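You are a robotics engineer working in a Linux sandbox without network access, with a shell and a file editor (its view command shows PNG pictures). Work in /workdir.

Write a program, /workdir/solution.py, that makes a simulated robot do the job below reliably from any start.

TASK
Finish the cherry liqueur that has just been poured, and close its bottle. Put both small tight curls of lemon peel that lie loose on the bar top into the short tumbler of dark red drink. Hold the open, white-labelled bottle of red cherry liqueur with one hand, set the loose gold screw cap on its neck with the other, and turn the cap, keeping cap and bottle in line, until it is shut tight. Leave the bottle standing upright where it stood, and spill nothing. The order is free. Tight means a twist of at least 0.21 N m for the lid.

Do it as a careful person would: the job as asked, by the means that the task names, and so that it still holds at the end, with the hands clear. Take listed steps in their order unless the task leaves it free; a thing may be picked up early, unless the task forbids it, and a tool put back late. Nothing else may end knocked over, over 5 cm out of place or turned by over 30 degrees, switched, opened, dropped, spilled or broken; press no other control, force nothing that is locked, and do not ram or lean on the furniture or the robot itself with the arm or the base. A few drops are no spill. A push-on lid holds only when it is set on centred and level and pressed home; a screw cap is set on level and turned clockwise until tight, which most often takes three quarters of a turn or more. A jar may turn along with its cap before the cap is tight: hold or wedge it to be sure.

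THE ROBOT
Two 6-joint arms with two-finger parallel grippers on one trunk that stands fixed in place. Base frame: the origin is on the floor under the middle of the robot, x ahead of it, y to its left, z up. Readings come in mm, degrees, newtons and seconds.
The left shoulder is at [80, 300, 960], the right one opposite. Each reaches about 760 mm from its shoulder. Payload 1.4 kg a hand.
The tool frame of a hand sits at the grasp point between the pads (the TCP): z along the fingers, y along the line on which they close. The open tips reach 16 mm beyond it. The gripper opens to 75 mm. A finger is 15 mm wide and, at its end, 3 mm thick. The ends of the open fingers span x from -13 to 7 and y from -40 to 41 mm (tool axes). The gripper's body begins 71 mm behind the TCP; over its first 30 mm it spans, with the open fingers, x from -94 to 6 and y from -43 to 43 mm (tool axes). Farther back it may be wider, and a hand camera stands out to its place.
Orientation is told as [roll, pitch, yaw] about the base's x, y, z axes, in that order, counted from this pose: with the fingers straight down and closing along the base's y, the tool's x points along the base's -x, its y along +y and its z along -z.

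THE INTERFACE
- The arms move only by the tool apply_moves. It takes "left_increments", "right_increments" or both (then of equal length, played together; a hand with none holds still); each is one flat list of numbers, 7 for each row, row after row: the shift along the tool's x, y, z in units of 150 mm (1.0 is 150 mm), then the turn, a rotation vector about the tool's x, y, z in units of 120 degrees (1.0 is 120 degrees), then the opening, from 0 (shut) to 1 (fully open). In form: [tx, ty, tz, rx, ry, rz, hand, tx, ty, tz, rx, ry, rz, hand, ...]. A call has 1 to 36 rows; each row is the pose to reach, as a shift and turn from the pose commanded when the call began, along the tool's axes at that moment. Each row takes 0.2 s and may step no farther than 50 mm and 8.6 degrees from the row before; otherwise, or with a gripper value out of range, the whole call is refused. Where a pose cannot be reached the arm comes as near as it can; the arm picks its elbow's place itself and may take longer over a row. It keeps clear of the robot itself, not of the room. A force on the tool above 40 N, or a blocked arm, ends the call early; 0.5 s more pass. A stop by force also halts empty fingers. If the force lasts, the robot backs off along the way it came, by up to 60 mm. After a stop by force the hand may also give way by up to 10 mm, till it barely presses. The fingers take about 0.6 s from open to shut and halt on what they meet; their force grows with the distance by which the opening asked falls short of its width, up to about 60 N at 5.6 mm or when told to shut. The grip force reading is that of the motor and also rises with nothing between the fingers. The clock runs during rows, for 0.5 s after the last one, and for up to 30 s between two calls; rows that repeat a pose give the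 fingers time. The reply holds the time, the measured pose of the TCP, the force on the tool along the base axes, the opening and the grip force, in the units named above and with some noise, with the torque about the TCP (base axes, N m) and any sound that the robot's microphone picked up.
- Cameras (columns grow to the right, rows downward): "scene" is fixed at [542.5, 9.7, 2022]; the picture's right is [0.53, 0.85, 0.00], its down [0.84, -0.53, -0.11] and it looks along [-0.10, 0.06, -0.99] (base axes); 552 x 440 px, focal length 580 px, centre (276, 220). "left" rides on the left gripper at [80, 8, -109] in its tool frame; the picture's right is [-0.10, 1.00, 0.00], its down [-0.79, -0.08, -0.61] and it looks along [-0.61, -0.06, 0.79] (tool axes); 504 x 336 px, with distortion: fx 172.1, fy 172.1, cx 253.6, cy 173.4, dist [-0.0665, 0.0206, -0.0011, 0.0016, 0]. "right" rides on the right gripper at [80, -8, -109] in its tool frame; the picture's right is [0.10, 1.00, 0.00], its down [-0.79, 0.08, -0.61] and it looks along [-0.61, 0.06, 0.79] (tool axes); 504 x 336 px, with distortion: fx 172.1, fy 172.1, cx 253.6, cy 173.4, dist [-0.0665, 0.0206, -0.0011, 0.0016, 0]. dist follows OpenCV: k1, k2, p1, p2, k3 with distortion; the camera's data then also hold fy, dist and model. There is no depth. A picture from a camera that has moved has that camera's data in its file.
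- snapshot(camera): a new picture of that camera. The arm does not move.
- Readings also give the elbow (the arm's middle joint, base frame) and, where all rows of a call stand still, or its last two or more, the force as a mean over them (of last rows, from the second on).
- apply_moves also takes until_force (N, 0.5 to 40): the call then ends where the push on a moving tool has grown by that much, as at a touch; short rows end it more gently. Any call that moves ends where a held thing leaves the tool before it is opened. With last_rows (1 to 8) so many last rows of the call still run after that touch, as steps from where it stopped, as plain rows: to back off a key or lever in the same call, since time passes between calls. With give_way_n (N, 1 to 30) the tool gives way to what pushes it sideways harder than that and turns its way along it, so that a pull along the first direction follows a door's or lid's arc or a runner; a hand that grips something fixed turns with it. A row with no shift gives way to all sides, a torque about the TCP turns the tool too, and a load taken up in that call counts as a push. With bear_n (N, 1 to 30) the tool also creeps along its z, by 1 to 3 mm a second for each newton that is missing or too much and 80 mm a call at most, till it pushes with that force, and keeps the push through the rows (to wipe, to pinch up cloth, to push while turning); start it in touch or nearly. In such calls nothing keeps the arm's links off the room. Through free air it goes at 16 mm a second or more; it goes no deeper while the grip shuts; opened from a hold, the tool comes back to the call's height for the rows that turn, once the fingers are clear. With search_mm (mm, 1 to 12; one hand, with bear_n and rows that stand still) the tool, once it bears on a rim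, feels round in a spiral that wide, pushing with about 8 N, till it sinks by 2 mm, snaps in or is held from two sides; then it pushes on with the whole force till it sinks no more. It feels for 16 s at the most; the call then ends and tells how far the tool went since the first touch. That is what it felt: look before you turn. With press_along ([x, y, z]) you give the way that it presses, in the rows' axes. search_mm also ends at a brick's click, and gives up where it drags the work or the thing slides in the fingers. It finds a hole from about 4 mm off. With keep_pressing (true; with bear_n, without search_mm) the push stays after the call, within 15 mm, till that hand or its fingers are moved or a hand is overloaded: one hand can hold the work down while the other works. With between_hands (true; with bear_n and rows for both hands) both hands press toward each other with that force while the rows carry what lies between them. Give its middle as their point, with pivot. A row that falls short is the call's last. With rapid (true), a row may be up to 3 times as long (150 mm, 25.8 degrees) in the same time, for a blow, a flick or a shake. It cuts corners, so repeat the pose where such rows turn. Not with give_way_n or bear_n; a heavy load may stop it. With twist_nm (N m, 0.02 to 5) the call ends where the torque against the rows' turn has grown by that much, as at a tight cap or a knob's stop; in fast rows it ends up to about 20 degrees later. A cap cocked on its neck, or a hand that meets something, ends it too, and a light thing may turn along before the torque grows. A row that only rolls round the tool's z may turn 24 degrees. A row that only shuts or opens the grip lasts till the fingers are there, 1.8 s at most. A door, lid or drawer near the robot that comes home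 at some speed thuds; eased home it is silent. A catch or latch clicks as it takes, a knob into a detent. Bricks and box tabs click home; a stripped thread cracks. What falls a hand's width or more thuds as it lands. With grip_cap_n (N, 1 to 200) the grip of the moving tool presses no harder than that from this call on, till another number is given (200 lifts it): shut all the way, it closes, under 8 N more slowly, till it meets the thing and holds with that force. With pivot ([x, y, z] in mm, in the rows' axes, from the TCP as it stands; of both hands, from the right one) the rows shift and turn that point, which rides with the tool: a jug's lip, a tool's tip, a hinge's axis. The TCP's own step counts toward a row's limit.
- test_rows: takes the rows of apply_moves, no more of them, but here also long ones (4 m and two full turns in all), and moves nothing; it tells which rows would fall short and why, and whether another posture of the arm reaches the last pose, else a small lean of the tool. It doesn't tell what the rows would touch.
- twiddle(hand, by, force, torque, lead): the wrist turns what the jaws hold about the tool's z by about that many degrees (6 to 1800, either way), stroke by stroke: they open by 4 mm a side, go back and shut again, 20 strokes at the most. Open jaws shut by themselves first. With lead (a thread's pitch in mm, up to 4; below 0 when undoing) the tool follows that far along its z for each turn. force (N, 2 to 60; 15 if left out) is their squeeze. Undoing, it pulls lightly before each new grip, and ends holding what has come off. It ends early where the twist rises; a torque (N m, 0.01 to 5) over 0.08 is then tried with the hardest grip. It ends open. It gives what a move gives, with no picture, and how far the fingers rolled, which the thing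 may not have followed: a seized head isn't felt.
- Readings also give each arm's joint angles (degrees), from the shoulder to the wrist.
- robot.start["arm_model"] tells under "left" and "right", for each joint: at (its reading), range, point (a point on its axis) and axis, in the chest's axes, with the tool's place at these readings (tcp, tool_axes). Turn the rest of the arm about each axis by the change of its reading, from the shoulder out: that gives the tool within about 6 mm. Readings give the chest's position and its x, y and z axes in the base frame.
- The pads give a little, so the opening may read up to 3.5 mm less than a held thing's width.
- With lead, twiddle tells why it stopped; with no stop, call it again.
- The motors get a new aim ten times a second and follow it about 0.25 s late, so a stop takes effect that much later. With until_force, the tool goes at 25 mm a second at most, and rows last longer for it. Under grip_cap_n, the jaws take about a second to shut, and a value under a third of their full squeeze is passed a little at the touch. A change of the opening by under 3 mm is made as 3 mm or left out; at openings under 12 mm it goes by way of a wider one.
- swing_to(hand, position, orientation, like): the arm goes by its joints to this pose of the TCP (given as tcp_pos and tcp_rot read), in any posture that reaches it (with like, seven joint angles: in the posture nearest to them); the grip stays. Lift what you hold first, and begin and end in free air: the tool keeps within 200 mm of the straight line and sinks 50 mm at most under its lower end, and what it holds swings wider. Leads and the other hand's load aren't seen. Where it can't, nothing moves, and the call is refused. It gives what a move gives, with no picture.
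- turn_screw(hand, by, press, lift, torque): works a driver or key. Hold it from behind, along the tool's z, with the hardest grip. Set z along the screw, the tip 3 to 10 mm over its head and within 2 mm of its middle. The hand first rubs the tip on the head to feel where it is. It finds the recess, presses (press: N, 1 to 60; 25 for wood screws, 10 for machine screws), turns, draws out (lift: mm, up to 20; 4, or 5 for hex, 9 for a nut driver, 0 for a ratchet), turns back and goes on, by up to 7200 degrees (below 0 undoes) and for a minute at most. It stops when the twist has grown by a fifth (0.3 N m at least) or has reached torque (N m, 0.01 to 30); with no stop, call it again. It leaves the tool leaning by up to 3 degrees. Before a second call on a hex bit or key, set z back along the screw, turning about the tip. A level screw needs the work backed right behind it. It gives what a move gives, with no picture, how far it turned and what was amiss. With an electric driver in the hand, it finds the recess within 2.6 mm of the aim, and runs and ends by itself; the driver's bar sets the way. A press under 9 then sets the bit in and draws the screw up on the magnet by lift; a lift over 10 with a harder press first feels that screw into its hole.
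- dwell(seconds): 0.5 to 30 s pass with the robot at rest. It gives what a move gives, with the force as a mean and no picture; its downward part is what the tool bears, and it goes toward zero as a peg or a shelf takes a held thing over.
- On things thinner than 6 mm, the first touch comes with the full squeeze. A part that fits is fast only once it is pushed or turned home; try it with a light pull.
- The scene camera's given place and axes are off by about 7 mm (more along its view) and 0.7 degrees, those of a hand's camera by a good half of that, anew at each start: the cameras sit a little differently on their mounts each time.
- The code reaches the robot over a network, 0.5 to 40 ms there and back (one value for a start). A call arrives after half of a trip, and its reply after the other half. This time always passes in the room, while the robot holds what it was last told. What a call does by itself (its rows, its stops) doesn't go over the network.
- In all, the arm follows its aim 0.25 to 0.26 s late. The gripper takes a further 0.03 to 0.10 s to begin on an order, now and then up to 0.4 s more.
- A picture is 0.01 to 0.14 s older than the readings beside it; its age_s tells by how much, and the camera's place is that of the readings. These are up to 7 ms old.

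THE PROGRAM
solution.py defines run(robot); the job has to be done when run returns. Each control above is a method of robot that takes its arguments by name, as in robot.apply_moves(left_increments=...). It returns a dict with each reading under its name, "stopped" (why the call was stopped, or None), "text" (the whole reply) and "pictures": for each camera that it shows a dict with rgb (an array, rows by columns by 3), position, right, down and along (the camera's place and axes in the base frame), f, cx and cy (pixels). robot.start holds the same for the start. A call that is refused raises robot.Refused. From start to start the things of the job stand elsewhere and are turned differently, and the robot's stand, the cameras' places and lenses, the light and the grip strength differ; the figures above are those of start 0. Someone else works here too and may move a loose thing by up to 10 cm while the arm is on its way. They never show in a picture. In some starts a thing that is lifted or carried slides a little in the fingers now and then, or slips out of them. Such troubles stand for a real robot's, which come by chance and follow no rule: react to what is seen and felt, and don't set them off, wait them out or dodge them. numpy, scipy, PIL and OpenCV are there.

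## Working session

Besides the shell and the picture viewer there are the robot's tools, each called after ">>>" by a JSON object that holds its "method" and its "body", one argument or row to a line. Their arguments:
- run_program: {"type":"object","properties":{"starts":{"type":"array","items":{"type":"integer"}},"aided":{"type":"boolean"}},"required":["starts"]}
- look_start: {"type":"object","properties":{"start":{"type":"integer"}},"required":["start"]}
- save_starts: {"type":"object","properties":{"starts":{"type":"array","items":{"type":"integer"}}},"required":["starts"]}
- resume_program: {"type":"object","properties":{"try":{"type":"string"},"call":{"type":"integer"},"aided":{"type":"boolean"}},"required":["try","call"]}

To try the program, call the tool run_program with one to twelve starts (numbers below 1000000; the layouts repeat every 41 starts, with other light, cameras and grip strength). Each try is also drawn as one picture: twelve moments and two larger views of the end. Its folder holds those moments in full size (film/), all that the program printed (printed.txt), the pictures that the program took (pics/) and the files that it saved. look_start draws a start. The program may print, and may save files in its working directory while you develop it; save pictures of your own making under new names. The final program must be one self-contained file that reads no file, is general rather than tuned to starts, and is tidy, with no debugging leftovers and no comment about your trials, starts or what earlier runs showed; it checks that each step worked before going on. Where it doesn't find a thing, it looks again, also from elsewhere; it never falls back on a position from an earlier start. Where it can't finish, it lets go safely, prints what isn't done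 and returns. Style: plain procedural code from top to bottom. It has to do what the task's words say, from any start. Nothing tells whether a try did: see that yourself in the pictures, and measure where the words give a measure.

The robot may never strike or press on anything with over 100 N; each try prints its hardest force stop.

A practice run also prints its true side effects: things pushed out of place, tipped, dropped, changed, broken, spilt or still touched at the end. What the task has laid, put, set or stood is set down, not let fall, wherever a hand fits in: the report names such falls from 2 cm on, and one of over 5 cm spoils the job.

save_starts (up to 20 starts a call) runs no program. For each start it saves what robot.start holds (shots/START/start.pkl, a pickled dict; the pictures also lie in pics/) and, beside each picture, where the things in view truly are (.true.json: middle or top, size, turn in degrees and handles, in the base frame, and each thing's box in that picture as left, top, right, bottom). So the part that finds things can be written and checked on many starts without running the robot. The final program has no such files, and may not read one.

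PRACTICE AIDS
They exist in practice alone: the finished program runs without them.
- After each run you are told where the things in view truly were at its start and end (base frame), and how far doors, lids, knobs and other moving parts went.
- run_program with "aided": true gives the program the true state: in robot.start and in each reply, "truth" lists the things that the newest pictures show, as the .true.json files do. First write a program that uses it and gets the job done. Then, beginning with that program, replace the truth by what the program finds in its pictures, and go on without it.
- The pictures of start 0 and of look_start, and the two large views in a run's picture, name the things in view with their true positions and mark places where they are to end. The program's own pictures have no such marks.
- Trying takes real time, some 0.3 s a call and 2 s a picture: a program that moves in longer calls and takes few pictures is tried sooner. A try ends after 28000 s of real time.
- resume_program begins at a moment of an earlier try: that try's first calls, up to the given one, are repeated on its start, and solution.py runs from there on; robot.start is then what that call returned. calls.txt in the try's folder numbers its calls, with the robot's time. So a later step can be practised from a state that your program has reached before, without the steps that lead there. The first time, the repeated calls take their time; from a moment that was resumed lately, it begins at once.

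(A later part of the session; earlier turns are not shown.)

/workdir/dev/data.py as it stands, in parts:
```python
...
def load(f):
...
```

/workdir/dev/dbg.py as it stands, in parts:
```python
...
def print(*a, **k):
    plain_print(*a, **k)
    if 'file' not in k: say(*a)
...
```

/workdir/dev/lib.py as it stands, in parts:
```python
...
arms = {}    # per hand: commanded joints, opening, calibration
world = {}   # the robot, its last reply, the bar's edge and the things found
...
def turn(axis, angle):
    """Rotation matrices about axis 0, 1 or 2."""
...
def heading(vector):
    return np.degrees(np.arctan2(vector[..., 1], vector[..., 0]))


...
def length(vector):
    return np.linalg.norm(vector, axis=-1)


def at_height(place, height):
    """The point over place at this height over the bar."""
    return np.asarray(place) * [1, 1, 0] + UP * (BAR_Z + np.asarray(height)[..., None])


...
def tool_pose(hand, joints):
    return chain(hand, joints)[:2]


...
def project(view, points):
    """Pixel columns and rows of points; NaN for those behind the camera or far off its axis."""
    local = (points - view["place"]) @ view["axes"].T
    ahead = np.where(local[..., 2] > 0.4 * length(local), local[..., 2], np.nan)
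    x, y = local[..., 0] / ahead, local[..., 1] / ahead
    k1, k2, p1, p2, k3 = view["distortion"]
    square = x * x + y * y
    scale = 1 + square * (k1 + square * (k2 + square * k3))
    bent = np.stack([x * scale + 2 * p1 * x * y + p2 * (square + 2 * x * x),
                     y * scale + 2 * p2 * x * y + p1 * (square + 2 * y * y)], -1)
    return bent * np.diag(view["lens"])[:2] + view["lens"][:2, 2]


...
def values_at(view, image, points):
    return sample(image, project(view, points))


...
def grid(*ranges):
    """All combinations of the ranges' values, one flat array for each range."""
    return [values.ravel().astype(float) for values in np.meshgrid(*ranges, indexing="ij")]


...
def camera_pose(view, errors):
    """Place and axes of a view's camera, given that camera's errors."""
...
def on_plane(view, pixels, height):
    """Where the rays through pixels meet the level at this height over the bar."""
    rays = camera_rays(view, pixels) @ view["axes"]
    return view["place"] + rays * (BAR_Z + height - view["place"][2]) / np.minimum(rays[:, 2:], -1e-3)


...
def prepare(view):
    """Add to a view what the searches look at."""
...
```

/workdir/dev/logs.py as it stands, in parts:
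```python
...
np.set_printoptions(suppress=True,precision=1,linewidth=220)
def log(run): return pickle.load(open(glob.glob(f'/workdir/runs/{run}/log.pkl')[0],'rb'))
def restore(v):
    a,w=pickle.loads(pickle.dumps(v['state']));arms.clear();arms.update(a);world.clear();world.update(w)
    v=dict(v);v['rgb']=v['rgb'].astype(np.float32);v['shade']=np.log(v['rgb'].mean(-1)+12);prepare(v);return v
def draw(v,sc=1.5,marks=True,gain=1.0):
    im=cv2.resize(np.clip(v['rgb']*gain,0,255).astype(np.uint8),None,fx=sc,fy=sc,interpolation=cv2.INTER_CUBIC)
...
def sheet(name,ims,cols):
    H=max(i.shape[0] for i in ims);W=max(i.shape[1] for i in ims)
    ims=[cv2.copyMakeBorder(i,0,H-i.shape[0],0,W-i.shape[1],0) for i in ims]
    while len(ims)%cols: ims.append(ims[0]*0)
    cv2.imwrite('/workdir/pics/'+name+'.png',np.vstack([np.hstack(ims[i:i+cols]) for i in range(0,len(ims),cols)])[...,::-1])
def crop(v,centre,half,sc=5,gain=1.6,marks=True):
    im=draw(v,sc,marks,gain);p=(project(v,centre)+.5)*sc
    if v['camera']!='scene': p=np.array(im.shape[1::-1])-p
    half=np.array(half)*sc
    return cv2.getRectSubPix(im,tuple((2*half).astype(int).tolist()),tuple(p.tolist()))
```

>>> {"method": "run_program", "body": {
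  "starts": [0,1,2,3,4,7],
  "aided": true
}}

```text
start 0: the program ran to its end; ended at 482 s after 287 calls; force stops 0; side effects: none; picture: runs/027_start0/film.png
truly, at the start (base frame, mm): lemon twist middle [514.0, -29.0, 928.0], turned -52.0 degrees; tumbler middle [639.0, -68.0, 966.0], turned 12.0 degrees; lemon twist middle [450.0, 137.0, 928.0], turned -115.0 degrees; liqueur bottle middle [554.0, 59.0, 1046.0], turned 72.0 degrees; lid middle [500.0, 250.0, 931.0], turned 90.0 degrees; middle bar drawer middle [553.0, -200.0, 771.0], slid to 0.0 (shut 0.0, open 320.0); left bar drawer middle [553.0, 490.0, 771.0], slid to 0.0 (shut 0.0, open 320.0); lemon juice bottle middle [720.0, -406.0, 1014.0], turned 100.0 degrees
truly, at the end (base frame, mm): tumbler middle [639.0, -68.0, 966.0], turned 13.0 degrees; lemon twist middle [632.0, -71.0, 942.0], turned -153.0 degrees; liqueur bottle middle [556.0, 60.0, 1046.0], turned 56.0 degrees; left bar drawer middle [553.0, 490.0, 771.0], slid to 0.0 (shut 0.0, open 320.0)
truly, parts that move: middle bar drawer slides from 0 (shut) to 320 (open) mm: 0 at the start, 0 to 0 on the way, 0 at the end; left bar drawer slides from 0 (shut) to 320 (open) mm: 0 at the start, 0 to 0 on the way, 0 at the end; lemon juice bottle stopper turns from 0 (shut) to 180 (open) degrees: -157.3 at the start, -157.3 to -157.3 on the way, -157.3 at the end; lemon juice bottle lever turns from 0 (shut) to 135 (open) degrees: 24.3 at the start, 24.3 to 24.3 on the way, 24.3 at the end; lemon juice bottle bail turns from 0 (shut) to 170 (open) degrees: 168.1 at the start, 168.1 to 168.1 on the way, 168.1 at the end; honey syrup bottle stopper turns from 0 (shut) to 180 (open) degrees: -63.8 at the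 start, -63.8 to -63.8 on the way, -63.8 at the end; honey syrup bottle lever turns from 0 (shut) to 135 (open) degrees: 25 at the start, 25 to 25 on the way, 25 at the end; honey syrup bottle bail turns from 0 (shut) to 170 (open) degrees: 160.2 at the start, 160.2 to 160.2 on the way, 160.2 at the end
Trouble: the fingers missed the curl 1
Done.

start 1: the program ran to its end; ended at 866 s after 540 calls; force stops 0; side effects: twist on the floor; twist was dropped, not set down; picture: runs/027_start1/film.png
truly, at the start (base frame, mm): lemon twist middle [571.0, -168.0, 928.0], turned -95.0 degrees; tumbler middle [740.0, -7.0, 966.0], turned 16.0 degrees; lemon twist middle [542.0, -75.0, 928.0], turned -40.0 degrees; liqueur bottle middle [668.0, 123.0, 1046.0], turned -35.0 degrees; lid middle [600.0, 300.0, 931.0], turned 90.0 degrees; middle bar drawer middle [653.0, -150.0, 771.0], slid to 0.0 (shut 0.0, open 320.0); left bar drawer middle [653.0, 540.0, 771.0], slid to 0.0 (shut 0.0, open 320.0); lemon juice bottle middle [820.0, -356.0, 1014.0], turned 100.0 degrees; lemon juice bottle stopper middle [821.0, -320.0, 1029.0], turned to -157.3 degrees (shut 0.0, open 180.0)
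truly, at the end (base frame, mm): tumbler middle [740.0, -7.0, 966.0], turned 16.0 degrees; liqueur bottle middle [655.0, 112.0, 1046.0], turned -42.0 degrees; lid middle [655.0, 112.0, 1165.0], turned 158.0 degrees
truly, parts that move: middle bar drawer slides from 0 (shut) to 320 (open) mm: 0 at the start, 0 to 0 on the way, 0 at the end; left bar drawer slides from 0 (shut) to 320 (open) mm: 0 at the start, 0 to 0 on the way, 0 at the end; lemon juice bottle stopper turns from 0 (shut) to 180 (open) degrees: -157.3 at the start, -157.3 to -157.3 on the way, -157.3 at the end; lemon juice bottle bail turns from 0 (shut) to 170 (open) degrees: 168.1 at the start, 168.1 to 168.1 on the way, 168.1 at the end; honey syrup bottle lever turns from 0 (shut) to 135 (open) degrees: 25 at the start, 25 to 25 on the way, 25 at the end; honey syrup bottle bail turns from 0 (shut) to 170 (open) degrees: 160.2 at the start, 160.2 to 160.2 on the way, 160.2 at the end; lemon juice bottle lever turns from 0 (shut) to 135 (open) degrees: 24.3 at the start, 24.3 to 24.3 on the way, 24.3 at the end; honey syrup bottle stopper turns from 0 (shut) to 180 (open) degrees: -63.8 at the start, -63.8 to -63.8 on the way, -63.8 at the end
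Trouble: the fingers missed the curl 1
  STOP right stopped in row 3 (right hand): the held thing left the tool; the commanded pose is now the
Trouble: the curl 2 slipped out of the fingers
Trouble: the fingers missed the curl 2
  STOP right stopped in row 4 (right hand): the held thing left the tool; the commanded pose is now the
Trouble: the right hand did not get through
  STOP left stopped in row 18 (left hand): the held thing left the tool; the commanded pose is now the
Trouble: the left hand was stopped: stopped in row 18 (left hand): the held thing left the tool; the commanded pose is now the measured one
Trouble: there is no room to turn the cap
Not done: the curls are not both in the drink

start 2: the program ran to its end; ended at 634 s after 418 calls; force stops 0; side effects: twist on the floor; picture: runs/027_start2/film.png
truly, at the start (base frame, mm): lemon twist middle [595.0, -90.0, 928.0], turned 52.0 degrees; tumbler middle [676.0, 70.0, 966.0], turned -16.0 degrees; lemon twist middle [534.0, -1.0, 928.0], turned 50.0 degrees; liqueur bottle middle [519.0, 116.0, 1046.0], turned -9.0 degrees; lid middle [600.0, 300.0, 931.0], turned 90.0 degrees; middle bar drawer middle [653.0, -150.0, 771.0], slid to 0.0 (shut 0.0, open 320.0); left bar drawer middle [653.0, 540.0, 771.0], slid to 0.0 (shut 0.0, open 320.0); lemon juice bottle middle [820.0, -356.0, 1014.0], turned 100.0 degrees
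truly, at the end (base frame, mm): tumbler middle [676.0, 70.0, 966.0], turned -15.0 degrees; liqueur bottle middle [518.0, 120.0, 1046.0], turned -21.0 degrees; lid middle [518.0, 120.0, 1165.0], turned 148.0 degrees
truly, parts that move: middle bar drawer slides from 0 (shut) to 320 (open) mm: 0 at the start, 0 to 0 on the way, 0 at the end; left bar drawer slides from 0 (shut) to 320 (open) mm: 0 at the start, 0 to 0 on the way, 0 at the end; empty swing-top bottle lever turns from 0 (shut) to 135 (open) degrees: -0 at the start, -0 to -0 on the way, -0 at the end; empty swing-top bottle bail turns from 0 (shut) to 170 (open) degrees: -0 at the start, -0 to -0 on the way, -0 at the end; empty swing-top bottle stopper turns from 0 (shut) to 180 (open) degrees: 0 at the start, 0 to 0 on the way, 0 at the end; lemon juice bottle lever turns from 0 (shut) to 135 (open) degrees: 24.3 at the start, 24.3 to 24.3 on the way, 24.3 at the end; lemon juice bottle bail turns from 0 (shut) to 170 (open) degrees: 168.1 at the start, 168.1 to 168.1 on the way, 168.1 at the end; lemon juice bottle stopper turns from 0 (shut) to 180 (open) degrees: -157.3 at the start, -157.3 to -157.3 on the way, -157.3 at the end
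Trouble: the tumbler is no longer where it was
Trouble: the fingers missed the curl 2
Trouble: a curl is out of reach
Trouble: a curl is out of reach
Not done: the curls are not both in the drink

start 3: the program ran to its end; ended at 682 s after 442 calls; force stops 0; side effects: none; picture: runs/027_start3/film.png
truly, at the start (base frame, mm): lemon twist middle [613.0, -75.0, 928.0], turned -78.0 degrees; tumbler middle [757.0, -111.0, 966.0], turned -93.0 degrees; lemon twist middle [624.0, 25.0, 928.0], turned 52.0 degrees; liqueur bottle middle [747.0, 94.0, 1046.0], turned 125.0 degrees; lid middle [650.0, 200.0, 931.0], turned 90.0 degrees; middle bar drawer middle [703.0, -250.0, 771.0], slid to 0.0 (shut 0.0, open 320.0); left bar drawer middle [703.0, 440.0, 771.0], slid to 0.0 (shut 0.0, open 320.0)
truly, at the end (base frame, mm): tumbler middle [757.0, -111.0, 966.0], turned -93.0 degrees; liqueur bottle middle [736.0, 94.0, 1046.0], turned 121.0 degrees; left bar drawer middle [703.0, 440.0, 771.0], slid to 0.0 (shut 0.0, open 320.0); middle bar drawer middle [703.0, -250.0, 771.0], slid to 0.0 (shut 0.0, open 320.0)
truly, parts that move: middle bar drawer slides from 0 (shut) to 320 (open) mm: 0 at the start, 0 to 0 on the way, 0 at the end; left bar drawer slides from 0 (shut) to 320 (open) mm: 0 at the start, 0 to 0 on the way, 0 at the end; lemon juice bottle stopper turns from 0 (shut) to 180 (open) degrees: -157.3 at the start, -157.3 to -157.3 on the way, -157.3 at the end; lemon juice bottle bail turns from 0 (shut) to 170 (open) degrees: 168.1 at the start, 168.1 to 168.1 on the way, 168.1 at the end; lemon juice bottle lever turns from 0 (shut) to 135 (open) degrees: 24.3 at the start, 24.3 to 24.3 on the way, 24.3 at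 the end; honey syrup bottle stopper turns from 0 (shut) to 180 (open) degrees: -63.8 at the start, -63.8 to -63.8 on the way, -63.8 at the end; honey syrup bottle lever turns from 0 (shut) to 135 (open) degrees: 25 at the start, 25 to 25 on the way, 25 at the end; honey syrup bottle bail turns from 0 (shut) to 170 (open) degrees: 160.2 at the start, 160.2 to 160.2 on the way, 160.2 at the end
Trouble: the fingers missed the curl 1
Trouble: a curl is out of reach
Trouble: a curl is out of reach
Trouble: a curl is out of reach
Done.

start 4: the program ran to its end; ended at 565 s after 358 calls; force stops 0; side effects: none; picture: runs/027_start4/film.png
truly, at the start (base frame, mm): lemon twist middle [593.0, -254.0, 928.0], turned -56.0 degrees; tumbler middle [428.0, -237.0, 966.0], turned 171.0 degrees; lemon twist middle [525.0, -149.0, 928.0], turned -46.0 degrees; liqueur bottle middle [427.0, -37.0, 1046.0], turned 87.0 degrees; lid middle [500.0, 150.0, 931.0], turned 90.0 degrees; left bar drawer middle [553.0, 390.0, 771.0], slid to 0.0 (shut 0.0, open 320.0); middle bar drawer middle [553.0, -300.0, 771.0], slid to 0.0 (shut 0.0, open 320.0)
truly, at the end (base frame, mm): tumbler middle [428.0, -237.0, 966.0], turned 171.0 degrees; liqueur bottle middle [427.0, -35.0, 1046.0], turned 79.0 degrees; lid middle [427.0, -35.0, 1165.0], turned 152.0 degrees; middle bar drawer middle [553.0, -300.0, 771.0], slid to 0.0 (shut 0.0, open 320.0); left bar drawer middle [553.0, 390.0, 771.0], slid to 0.0 (shut 0.0, open 320.0)
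truly, parts that move: left bar drawer slides from 0 (shut) to 320 (open) mm: 0 at the start, 0 to 0 on the way, 0 at the end; middle bar drawer slides from 0 (shut) to 320 (open) mm: 0 at the start, 0 to 0 on the way, 0 at the end; lemon juice bottle stopper turns from 0 (shut) to 180 (open) degrees: -157.3 at the start, -157.3 to -157.3 on the way, -157.3 at the end; empty swing-top bottle lever turns from 0 (shut) to 135 (open) degrees: -0 at the start, -0 to -0 on the way, -0 at the end; empty swing-top bottle stopper turns from 0 (shut) to 180 (open) degrees: 0 at the start, 0 to 0 on the way, 0 at the end; empty swing-top bottle bail turns from 0 (shut) to 170 (open) degrees: -0 at the start, -0 to -0 on the way, -0 at the end; lemon juice bottle bail turns from 0 (shut) to 170 (open) degrees: 168.1 at the start, 168.1 to 168.1 on the way, 168.1 at the end; lemon juice bottle lever turns from 0 (shut) to 135 (open) degrees: 24.3 at the start, 24.3 to 24.3 on the way, 24.3 at the end
Trouble: the tumbler is no longer where it was
Trouble: the tumbler is no longer where it was
  STOP right stopped in row 3 (right hand): the held thing left the tool; the commanded pose is now the
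Trouble: the curl 1 slipped out of the fingers
Done.

start 7: the program ran to its end; ended at 439 s after 251 calls; force stops 0; side effects: none; picture: runs/027_start7/film.png
truly, at the start (base frame, mm): lemon twist middle [548.0, -127.0, 928.0], turned 32.0 degrees; tumbler middle [700.0, -89.0, 966.0], turned 99.0 degrees; lemon twist middle [516.0, -28.0, 928.0], turned 48.0 degrees; liqueur bottle middle [577.0, 19.0, 1046.0], turned 158.0 degrees; lid middle [600.0, 250.0, 931.0], turned 90.0 degrees; middle bar drawer middle [653.0, -200.0, 771.0], slid to 0.0 (shut 0.0, open 320.0); left bar drawer middle [653.0, 490.0, 771.0], slid to 0.0 (shut 0.0, open 320.0)
truly, at the end (base frame, mm): tumbler middle [700.0, -89.0, 966.0], turned 99.0 degrees; lemon twist middle [684.0, -74.0, 940.0], turned 56.0 degrees; liqueur bottle middle [578.0, 21.0, 1046.0], turned 146.0 degrees; lid middle [578.0, 21.0, 1165.0], turned 149.0 degrees; left bar drawer middle [653.0, 490.0, 771.0], slid to 0.0 (shut 0.0, open 320.0)
truly, parts that move: middle bar drawer slides from 0 (shut) to 320 (open) mm: 0 at the start, 0 to 0 on the way, 0 at the end; left bar drawer slides from 0 (shut) to 320 (open) mm: 0 at the start, 0 to 0 on the way, 0 at the end; empty swing-top bottle lever turns from 0 (shut) to 135 (open) degrees: -0 at the start, -0 to -0 on the way, -0 at the end; empty swing-top bottle stopper turns from 0 (shut) to 180 (open) degrees: 0 at the start, 0 to 0 on the way, 0 at the end; lemon juice bottle stopper turns from 0 (shut) to 180 (open) degrees: -157.3 at the start, -157.3 to -157.3 on the way, -157.3 at the end; lemon juice bottle bail turns from 0 (shut) to 170 (open) degrees: 168.1 at the start, 168.1 to 168.1 on the way,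 168.1 at the end; lemon juice bottle lever turns from 0 (shut) to 135 (open) degrees: 24.3 at the start, 24.3 to 24.3 on the way, 24.3 at the end; honey syrup bottle lever turns from 0 (shut) to 135 (open) degrees: 25 at the start, 25 to 25 on the way, 25 at the end
Done.
```

```bash
cd /workdir/runs; grep -v "turn " 027_start1/detail.txt | cut -c1-170 | head -120
```

```text
[8 11] survey
[10 13]    TRUTH curl [ 571. -168.  928.  -95.  166.]
[10 13]    TRUTH curl [542. -75. 928. -40. 164.]
[10 13]    TRUTH tumbler [740.  -7. 966.  16.   0.]
[10 13]    TRUTH bottle [ 668.  123. 1046.  -35.    0.]
[10 13]    TRUTH cap [600. 300. 931.  90.   0.]
[35 44]   found {'bottle': [1.0, -2.0], 'tumbler': [-2.0, -2.0], 'cap': [4.0, -0.0], 'curl 1': [-0.0, -1.0], 'curl 2': [-1.0, -1.0]}
[37 48] look tumbler
[39 52]   locate tumbler right err [-2.4 -2.3] old [-2.4 -2.3]
[40 53] look curl 1
[42 55]   locate curl 1 right err [-1.7 -0.6] old [-0.5 -0.6]
[43 56] near curl 1
[48 66]   grasp curl 1 right w 0.0 F 10.6 tcp [ 565.2 -168.8  937.7]
[48 66] Trouble: the fingers missed the curl 1
[54 75] survey
[56 78]    TRUTH curl [ 597. -139.  928.   59.  166.]
[81 108]   found {'bottle': [1.0, -2.0], 'tumbler': [-2.0, -2.0], 'cap': [4.0, 0.0], 'curl 1': [-0.0, -2.0], 'curl 2': [0.0, -0.0]}
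[83 114] look tumbler
[85 118]   locate tumbler right err [-2.4 -1.9] old [-2.4 -1.9]
[86 119] look curl 2
[88 121]   locate curl 2 right err [-2.3  0.7] old [ 0.4 -0.4]
[89 122] near curl 2
[94 132]   grasp curl 2 right w 19.5 F 8.4 tcp [536.5 -75.1 937.8]
[94 132] held curl 2
[95 132]    TRUTH curl [542. -71. 928. -55. 168.]
[96 134]   STOP right stopped in row 3 (right hand): the held thing left the tool; the commanded pose is now the
[96 134] lifted curl 2
[97 134] Trouble: the curl 2 slipped out of the fingers
[102 141] survey
[129 174]   found {'bottle': [1.0, -2.0], 'tumbler': [-2.0, -2.0], 'cap': [4.0, -0.0], 'curl 1': [-1.0, -1.0], 'curl 2': [-2.0, 2.0]}
[131 179] look tumbler
[133 183]   locate tumbler right err [-2.4 -2. ] old [-2.4 -2. ]
[134 184] look curl 2
[136 186]   locate curl 2 right err [-3.5 -0.1] old [-2.2  1.8]
[137 188] near curl 2
[142 198]   grasp curl 2 right w 0.0 F 8.4 tcp [535.7 -72.7 935.4]
[142 198] Trouble: the fingers missed the curl 2
[148 207] survey
[150 209]    TRUTH curl [ 295. -172.    8.  -20.  176.]
[175 240]   found {'bottle': [1.0, -3.0], 'tumbler': [-2.0, -2.0], 'cap': [5.0, 0.0], 'curl 1': [-0.0, -1.0]}
[177 245] look tumbler
[179 249]   locate tumbler right err [-2.4 -2.3] old [-2.4 -2.3]
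[180 250] look curl 1
[182 252]   locate curl 1 right err [-1.7 -2.7] old [-0.2 -1.4]
[183 253] near curl 1
[189 266]   grasp curl 1 right w 20.8 F 11.6 tcp [ 590.6 -143.3  937.4]
[189 266] held curl 1
[190 266]    TRUTH curl [ 597. -136.  928.   51.  158.]
[191 268] lifted curl 1
[192 268]    TRUTH curl [ 597. -136.  990.   51.  158.]
[193 270]   STOP right stopped in row 4 (right hand): the held thing left the tool; the commanded pose is now the
[193 270] Trouble: the right hand did not get through
[198 277] survey
[200 280]    TRUTH curl [ 687. -105.  928.  163.  166.]
[225 310]   found {'bottle': [1.0, -3.0], 'tumbler': [-2.0, -2.0], 'cap': [4.0, -0.0], 'curl 1': [-0.0, -1.0]}
[227 315] look tumbler
[229 319]   locate tumbler right err [-2.4 -2.3] old [-2.4 -2.3]
[230 320] look curl 1
[232 322]   locate curl 1 right err [-6.2 -0.5] old [-0.2 -1. ]
[233 323] near curl 1
[240 340]   grasp curl 1 right w 14.6 F 12.2 tcp [ 674.8 -107.   935.4]
[240 340] held curl 1
[241 340]    TRUTH curl [ 692. -101.  929. -165.  162.]
[242 342] lifted curl 1
[243 342]    TRUTH curl [ 652. -113.  967. -165.  162.]
[244 344] near tumbler
[245 344]    TRUTH curl [ 744.   -7. 1101. -159.  139.]
[250 358] in tumbler
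[251 358]    TRUTH curl [ 747.   -3. 1032. -163.  138.]
[254 365] released
[255 365]    TRUTH curl [ 754.   -6.  940. -139.  151.]
[257 371] look bottle
[259 374]   locate bottle left err [ 0.9 -2.7] old [ 0.9 -2.7]
[261 378] near bottle
[267 390]   grasp bottle left w 26.0 F 54.6 tcp [ 665.2  122.6 1109. ]
[268 394]   STOP left stopped in row 18 (left hand): the held thing left the tool; the commanded pose is now the
[268 394] Trouble: the left hand was stopped: stopped in row 18 (left hand): the held thing left the tool; the commanded pose is now the measured one
[274 404] survey
[276 406]    TRUTH bottle [ 639.  130. 1046.  -33.    0.]
[301 437]   found {'bottle': [1.0, -3.0], 'tumbler': [-2.0, -3.0], 'cap': [4.0, -0.0]}
[303 441] look cap
[305 444]    TRUTH cap [ 872.  660. 1012.  -90.    0.]
[305 444]   locate cap left err [-1.8 -0.4] old [ 4.  -0.2]
[306 446] near cap
[311 454]   grasp cap left w 30.7 F 26.3 tcp [595.  300.3 938.7]
[311 454] held cap
[313 456] lifted cap
[314 456]    TRUTH cap [560. 299. 968.  90.   0.]
[322 472] look bottle
[324 476]    TRUTH cap [537. 306. 931.  91.   0.]
[324 476]   locate bottle right err [ 1.  -2.8] old [ 1.  -2.8]
[326 481] near bottle
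[333 496]   grasp bottle right w 26.0 F 54.9 tcp [ 638.1  123.3 1120.1]
[339 507] survey
[366 540]   found {'bottle': [1.0, -3.0], 'tumbler': [-2.0, -3.0], 'cap': [4.0, -0.0]}
[368 544] look bottle
[370 548]   locate bottle right err [ 1.2 -2.9] old [ 1.2 -2.9]
[372 552] near bottle
[379 567]   grasp bottle right w 26.0 F 55.1 tcp [ 638.2  123.5 1118.1]
[380 568] look cap
[382 571]   locate cap left err [-2.2 -0.4] old [ 3.9 -0.4]
[383 574] near cap
[388 583]   grasp cap left w 31.0 F 27.6 tcp [532.1 305.7 931.8]
[388 583] held cap
[390 585] lifted cap
[391 585]    TRUTH cap [497. 304. 974.  91.   0.]
[395 598] hover
[396 598]    TRUTH cap [ 639.  126. 1199.   73.    0.]
[405 629]   seated 9 calls, shift [-2.1  2.2  0. ] height 247.295791097632
[405 629] seated
[406 629]    TRUTH cap [ 638.  129. 1169.   73.    0.]
[410 636]   grasp cap left w 30.4 F 54.9 tcp [ 636.1  130.  1167.3]
[418 652]   grasp cap left w 30.7 F 55.3 tcp [ 635.6  130.  1169. ]
[426 667]   grasp cap left w 30.4 F 54.5 tcp [ 636.6  130.3 1168.4]
[433 678]   grasp cap left w 30.4 F 54.9 tcp [ 636.7  130.3 1168. ]
[440 690]   grasp cap left w 30.4 F 54.8 tcp [ 636.4  130.1 1168.5]
[449 710]   grasp cap left w 30.4 F 54.8 tcp [ 636.4  130.4 1169.3]
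[457 724]   grasp cap left w 30.4 F 55.2 tcp [ 635.9  129.8 1169.7]
[464 736]   grasp cap left w 30.7 F 54.5 tcp [ 636.   130.4 1167.5]
[472 752]   grasp cap left w 30.7 F 55.6 tcp [ 635.7  130.7 1168.6]
```

```bash
cd /workdir/dev; python3 - <<'E'
s=open('logs.py').read()
s=s.replace("def log(run): return pickle.load(open(glob.glob(f'/workdir/runs/{run}/log.pkl')[0],'rb'))","""def log(run):
    f=open(glob.glob(f'/workdir/runs/{run}/log.pkl')[0],'rb');L=[]
    while True:
        try: L.append(pickle.load(f))
        except EOFError: return L[0] if isinstance(L[0],list) else L""")
s=s.replace("a,w=pickle.loads(pickle.dumps(v['state']))","a,w=pickle.loads(v['state'] if isinstance(v['state'],bytes) else pickle.dumps(v['state']))")
open('logs.py','w').write(s)
E
cat > t36.py <<'E'
from logs import *
ims=[]
for run in sorted(glob.glob('/workdir/runs/'+sys.argv[1]+'_*')):
    L=log(run.split('/')[-1])
    for i,v in enumerate(L):
        if v['tag'].startswith('near curl'):
            n=L[i+1];v=restore(v);h=v['camera'];p,R=tool_pose(h,v['arms'][h]+arms[h]['offset'])
            c=world['things'][v['tag'][5:]];t=min(v['truth']['curl'],key=lambda t:length(t[:3]-c))
            pitch=np.degrees(np.arccos(-R[2,2]));rel=(t[3]-heading(R[:,1]))%180
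            ok=n['tag'].startswith('held')
            s=f"{run[-7:]} {v['call']} {h} pitch {pitch:.0f} ytilt {np.degrees(np.arcsin(R[2,1])):.0f} axis-vs-closing {rel:.0f} "
            if ok:
                n=restore(n);p,R=tool_pose(h,n['arms'][h]+arms[h]['offset']);t2=min(n['truth']['curl'],key=lambda t:length(t[:3]-c))
                s+=f"w {n['openings'][h]} before {(t[:3]-p)@R} after {(t2[:3]-p)@R} rel {(t2[3]-heading(R[:,1]))%180:.0f} then {[x['tag'] for x in L[i+2:i+5]]}"
                ims.append(crop(n,p,(50,40),3,1.3,False))
            else: s+='MISS'
            print(s)
sheet('a',ims,5)
E
python3 t36.py 027
```

```text
_start0 44 right pitch 35 ytilt 0 axis-vs-closing 7 MISS
_start0 90 right pitch 25 ytilt 0 axis-vs-closing 90 w 14.6 before [-0.8  0.2 11. ] after [-1.3  1.1 11.2] rel 91 then ['lifted curl 1', 'near tumbler', 'in tumbler']
_start0 116 right pitch 40 ytilt 0 axis-vs-closing 107 w 15.1 before [4.6 0.7 9.4] after [ 9.4 -0.3  4. ] rel 91 then ['lifted curl 2', 'near tumbler', 'in tumbler']
_start1 44 right pitch 31 ytilt -0 axis-vs-closing 161 MISS
_start1 90 right pitch 31 ytilt -0 axis-vs-closing 26 w 19.5 before [ 0.6 -2.2 11. ] after [-0.9  1.5 11.8] rel 11 then ['lifted curl 2', 'survey', 'survey']
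_start1 138 right pitch 31 ytilt 0 axis-vs-closing 3 MISS
_start1 184 right pitch 36 ytilt -0 axis-vs-closing 133 w 20.8 before [-0.6  2.4 11.9] after [-1.3  5.2 12.4] rel 125 then ['lifted curl 1', 'survey', 'survey']
_start1 234 right pitch 49 ytilt -0 axis-vs-closing 56 w 14.6 before [-2.2 -1.6 14.1] after [-6.8  0.8 18. ] rel 88 then ['lifted curl 1', 'near tumbler', 'in tumbler']
_start2 79 left pitch 36 ytilt 0 axis-vs-closing 172 MISS
_start2 125 right pitch 40 ytilt -0 axis-vs-closing 121 w 14.3 before [0.8 2.1 8.7] after [12.   0.1 -0.7] rel 84 then ['lifted curl 1', 'near tumbler', 'in tumbler']
_start3 44 right pitch 41 ytilt -0 axis-vs-closing 170 MISS
_start3 91 right pitch 29 ytilt -0 axis-vs-closing 38 w 22.6 before [ 0.9 -2.9  9.3] after [-1.8 -0.4  8.6] rel 36 then ['lifted curl 2', 'near tumbler', 'in tumbler']
_start3 119 right pitch 55 ytilt 0 axis-vs-closing 122 w 14.5 before [-1.5  1.4 12.1] after [-4.1  2.  15.8] rel 90 then ['lifted curl 1', 'near tumbler', 'in tumbler']
_start4 114 right pitch 24 ytilt -0 axis-vs-closing 45 w 22.4 before [-2.  -0.7 10.1] after [-2.4  1.3  9.2] rel 46 then ['lifted curl 2', 'near tumbler', 'in tumbler']
_start4 140 right pitch 31 ytilt 0 axis-vs-closing 9 w 22.4 before [-1.1  0.9 11. ] after [-1.1 -1.4 11.1] rel 18 then ['lifted curl 1', 'survey', 'survey']
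_start4 188 right pitch 31 ytilt 0 axis-vs-closing 21 w 22.4 before [-1.2  0.9  9.8] after [-1.2  0.9  9.8] rel 22 then ['lifted curl 1', 'near tumbler', 'in tumbler']
_start7 44 right pitch 26 ytilt 0 axis-vs-closing 102 w 14.6 before [ 0.2 -1.4 10.8] after [-0.1 -0.4 11. ] rel 96 then ['lifted curl 1', 'near tumbler', 'in tumbler']
_start7 72 right pitch 40 ytilt -0 axis-vs-closing 96 w 14.6 before [1.9 1.6 9. ] after [1.9 1.6 9. ] rel 96 then ['lifted curl 2', 'near tumbler', 'in tumbler']
```

View /workdir/pics/a.png

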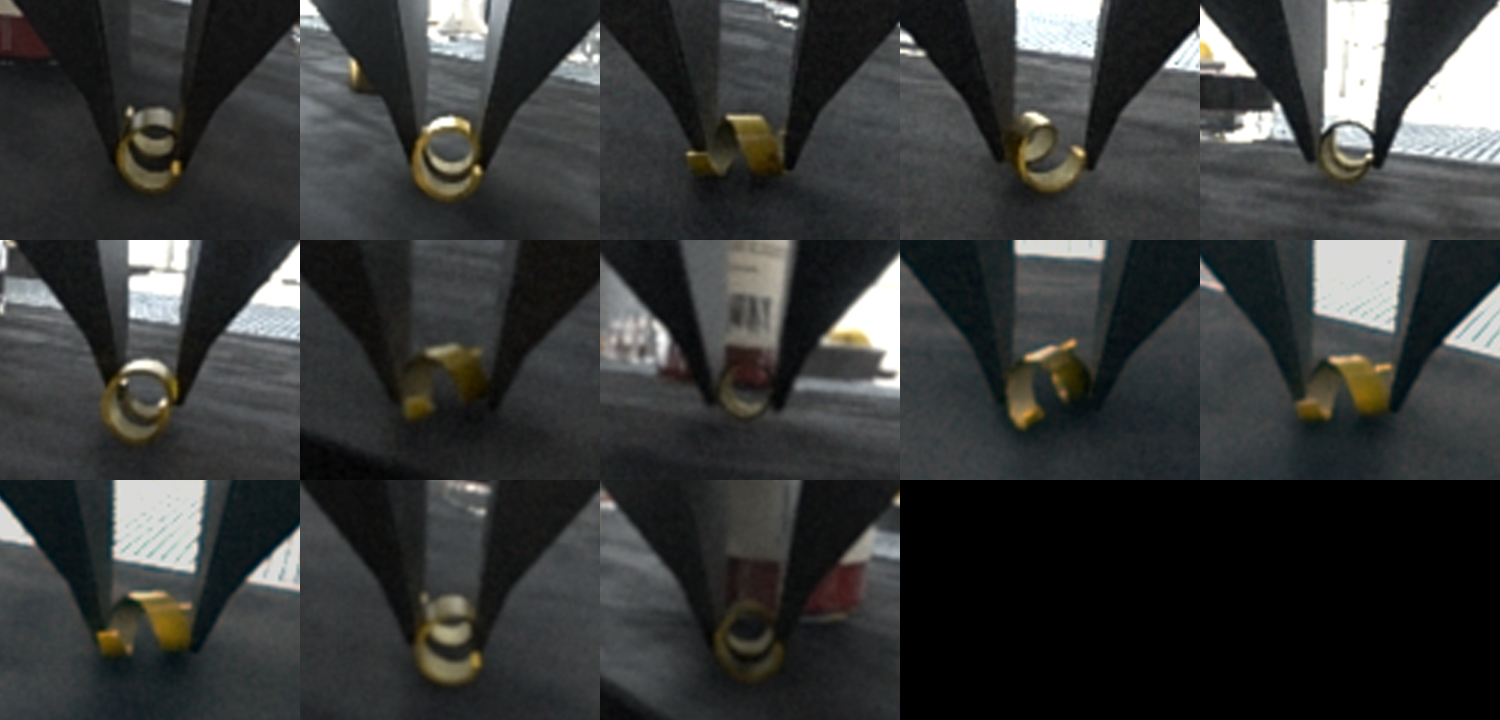

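```bash
cd /workdir/dev; cat data.py | head -40; cat > t37.py <<'E'
from logs import *
ims=[]
for run in sorted(glob.glob('/workdir/runs/027_*')):
    L=log(run.split('/')[-1])
    for i,v in enumerate(L):
        if v['tag'].startswith('look curl'):
            v=restore(v);c=world['things'][v['tag'][5:]];t=min(v['truth']['curl'],key=lambda t:length(t[:3]-c))
            im=crop(v,t[:3],(22,18),6,1.5,False);cv2.putText(im,'%d t%d'%((t[3]-heading(t[:3]-v['place']))%360,t[4]),(4,14),0,.5,(0,255,0));ims.append(((t[3]-heading(t[:3]-v['place']))%180,im))
sheet('a',[i for _,i in sorted(ims,key=lambda a:a[0])],6)
E
python3 t37.py; grep -A12 '"lemon twist"' /workdir/start0/pics/000_scene.true.json | tr -d ' \n' | cut -c1-400
```

```text
from lib import *
import lib,pickle,glob,time,sys
from fake import truth
np.set_printoptions(suppress=True,precision=1,linewidth=220)
def load(f):
    d=pickle.load(open(f,'rb'));s=int(f.split('start')[1].split('/')[0])
    class R: start=pickle.load(open(f'/workdir/shots/{s%41}/start.pkl','rb'))
    begin(R);world['bar_heading'],world['bar_edge']=d['bar']
    for v in d['views']:
        v['rgb']=balanced(v['rgb'].astype(np.float32));v['shade']=np.log(v['rgb'].mean(-1)+12)
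        v.setdefault('given',(v['place'],v['axes']));v.setdefault('openings',{'left':75,'right':75})
        v['place'],v['axes']=v['mount']=v['given']
        if v['camera'] in HANDS:
            p,R=tool_pose(v['camera'],v['arms'][v['camera']]);v['mount']=((v['place']-p)@R,v['axes']@R)
        v['arms']={h:q+flex(q) for h,q in v['arms'].items()}
        prepare(v)
    T={}
    for x in d['truth']+truth(s%41):
        n={'liqueur bottle':'bottle','tumbler':'tumbler','lid':'cap','lemon twist':'curl'}.get(x['name'])
        if n and not any(length(np.array(x['centre'])-y[:3])<3 for y in T.get(n,[])): T.setdefault(n,[]).append(np.array(x['centre']+[x['yaw']]))
    return s,d['views'],T
FILES=sorted(glob.glob('/workdir/runs/*/survey.pkl'))
def save(name,im): cv2.imwrite('/workdir/pics/'+name+'.png',np.clip(im,0,255).astype(np.uint8)[...,::-1] if im.ndim==3 else np.clip(im,0,255).astype(np.uint8))
def calibrated():
    for s,V,T,A,W in pickle.load(open('/workdir/dev/calv.pkl','rb')):
        arms.update(A);world.update(W,things={})
        for v in V:
            v['rgb']=v['rgb'].astype(np.float32);v['shade']=np.log(v['rgb'].mean(-1)+12);prepare(v)
        yield s,V,Tgrep: /workdir/start0/pics/000_scene.true.json: No such file or directory
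```

View /workdir/pics/a.png

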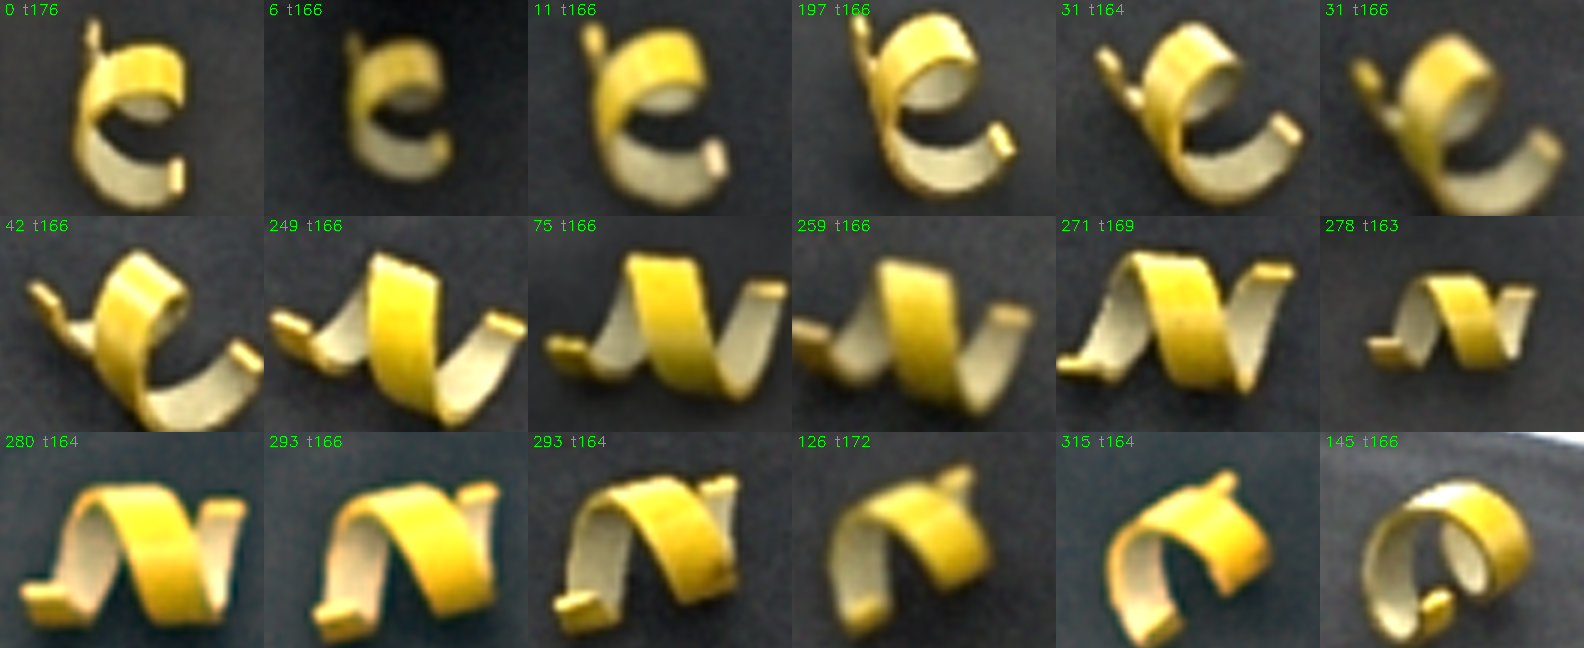

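```bash
cd /workdir/dev; cat > t38.py <<'E'
from logs import *
import os
def shape(hand,half=12.5,ang=270,r=7.5,w=2.5):
    t,s=grid(np.linspace(-1,1,25),(-1,0,1))
    a=np.radians(hand*ang*t)
    return np.column_stack([half*t+w*s*(1-0.4*t*t),r*np.sin(a),8+r*np.cos(a)])
if not os.path.exists('curls.pkl'):
    D=[]
    for run in sorted(glob.glob('/workdir/runs/027_*')):
        L=log(run.split('/')[-1]);S=[]
        for i,v in enumerate(L):
            if v['tag']=='survey': S=S+[v] if L[i-1]['tag']=='survey' and len(S)<13 and L[i-1]['camera']!='scene' else [v]
            if v['tag'].startswith('look curl'):
                v=restore(v);c=world['things'][v['tag'][5:]];t=min(v['truth']['curl'],key=lambda t:length(t[:3]-c));E=dict(world['errors']);A=pickle.dumps(arms)
                near=restore(L[i+1]);V=[]
                for u in S:
                    u=dict(u);u['rgb']=u['rgb'].astype(np.float32);u['shade']=np.log(u['rgb'].mean(-1)+12);u['place'],u['axes']=camera_pose(u,E[u['camera']]);prepare(u);V.append(u)
                slim=lambda u:{k:u[k] for k in('place','axes','lens','distortion','yellow','shade','blobs','camera')}
                D.append((c,t,slim(v),slim(near),[slim(u) for u in V]))
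    pickle.dump(D,open('curls.pkl','wb'))
D=pickle.load(open('curls.pkl','rb'))
def fit(views,c,S,shifts=True):
    angles=np.arange(0,180,5.);total=np.zeros(len(angles));places=[]
    for v in views:
        if not len(v['blobs']): continue
        spots=on_plane(v,v['blobs'][:,:2],8);k=length((spots-c)[:,:2]).argmin()
        if length((spots[k]-c)[:2])>20: continue
        img=cv2.GaussianBlur(v['yellow'].astype(np.float32),(0,0),0.8)
        P=at_height(spots[k],0)+np.column_stack(grid(np.arange(-4,5),np.arange(-4,5),[0]))
        sc=np.nan_to_num(values_at(v,img,P[:,None,None]+S@np.swapaxes(turn(2,angles),1,2))).mean(-1)
        total+=sc.max(0);places.append(P[np.unravel_index(sc.argmax(),sc.shape)[0]])
    return angles[total.argmax()],total.max()/max(len(places),1),(places[0] if places else c*np.nan)
for hand in (1,-1):
    R=[fit([v],c,shape(hand)) for c,t,v,n,V in D];print(hand,np.mean([r[1] for r in R]).round(2),np.array([(r[0]-d[1][3]+90)%180-90 for r,d in zip(R,D)]))
    if hand==1: s1=np.mean([r[1] for r in R])
    else: best=1 if s1>np.mean([r[1] for r in R]) else -1
for name,sel in (('near',lambda d:[d[3]]),('survey',lambda d:d[4])):
    R=[fit(sel(d),d[0],shape(best)) for d in D];print(name,np.array([r[1] for r in R])*100,np.array([(r[0]-d[1][3]+90)%180-90 for r,d in zip(R,D)]))
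    print(np.array([(r[2]-d[1][:3])[:2] for r,d in zip(R,D)]).T)
for kw in (dict(half=11),dict(half=14),dict(ang=250),dict(ang=290),dict(r=7),dict(r=8)):
    R=[fit([v],c,shape(best,**kw)) for c,t,v,n,V in D];print(kw,np.mean([r[1] for r in R]).round(3))
E
python3 t38.py
```

```text
1 0.85 [ 2. 10.  0. 10. 55. -3. -4. 27. 15. -2.  8. 52. -2. 51.  1. 54.  3.  7.]
-1 0.99 [ 2.  0.  0.  0.  0.  2.  1.  2.  0. -2.  3.  2. -2.  1.  1. -1. -2. -3.]
near [99.4 98.5 99.4 98.4 98.5 98.4 98.1 87.3 99.6 98.  99.5 99.5 98.2 98.2 97.6 98.  99.  98.8] [ 2.  0.  0.  0.  0.  2. -4.  2.  0. -2. -2.  2. -2.  1. -4. -1. -2. -3.]
[[ 2.2  1.8  3.9 -0.3  0.2  0.2 -0.7 -2.1  0.3 -3.6 -2.2 -0.2 -0.6 -0.5 -1.1 -0.8  1.4  1.5]
 [-2.1 -1.4 -0.  -2.1 -1.7 -0.2 -1.4 -3.3  0.3 -2.1 -1.9 -0.1 -2.2 -1.4 -1.5 -3.3 -0.5 -0.5]]
survey [92.6 91.6 83.  90.6 92.5 89.1 87.6 84.6 90.6 85.3 92.6 92.3 85.8 75.8 70.6 72.9 84.7 91.3] [-3. -5. -5. -5.  0. -3.  1. -8.  0.  3. -2.  2. -2. -4.  1. -1. -2. -3.]
[[ 2.9  2.9  3.2 -2.8 -1.2 -1.8 -3.4 -2.7  3.   0.2 -0.7  1.4 -0.6  6.5  3.5  6.1  3.3  1.4]
 [ 0.6 -0.6  0.2 -2.1 -3.4  4.2  2.1  7.9  0.4 -3.9 -3.8  4.  -1.2 -4.5 13.4 -0.7 -6.2 -0.8]]
{'half': 11} 0.981
{'half': 14} 0.978
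{'ang': 250} 0.987
{'ang': 290} 0.969
{'r': 7} 0.995
{'r': 8} 0.966
```

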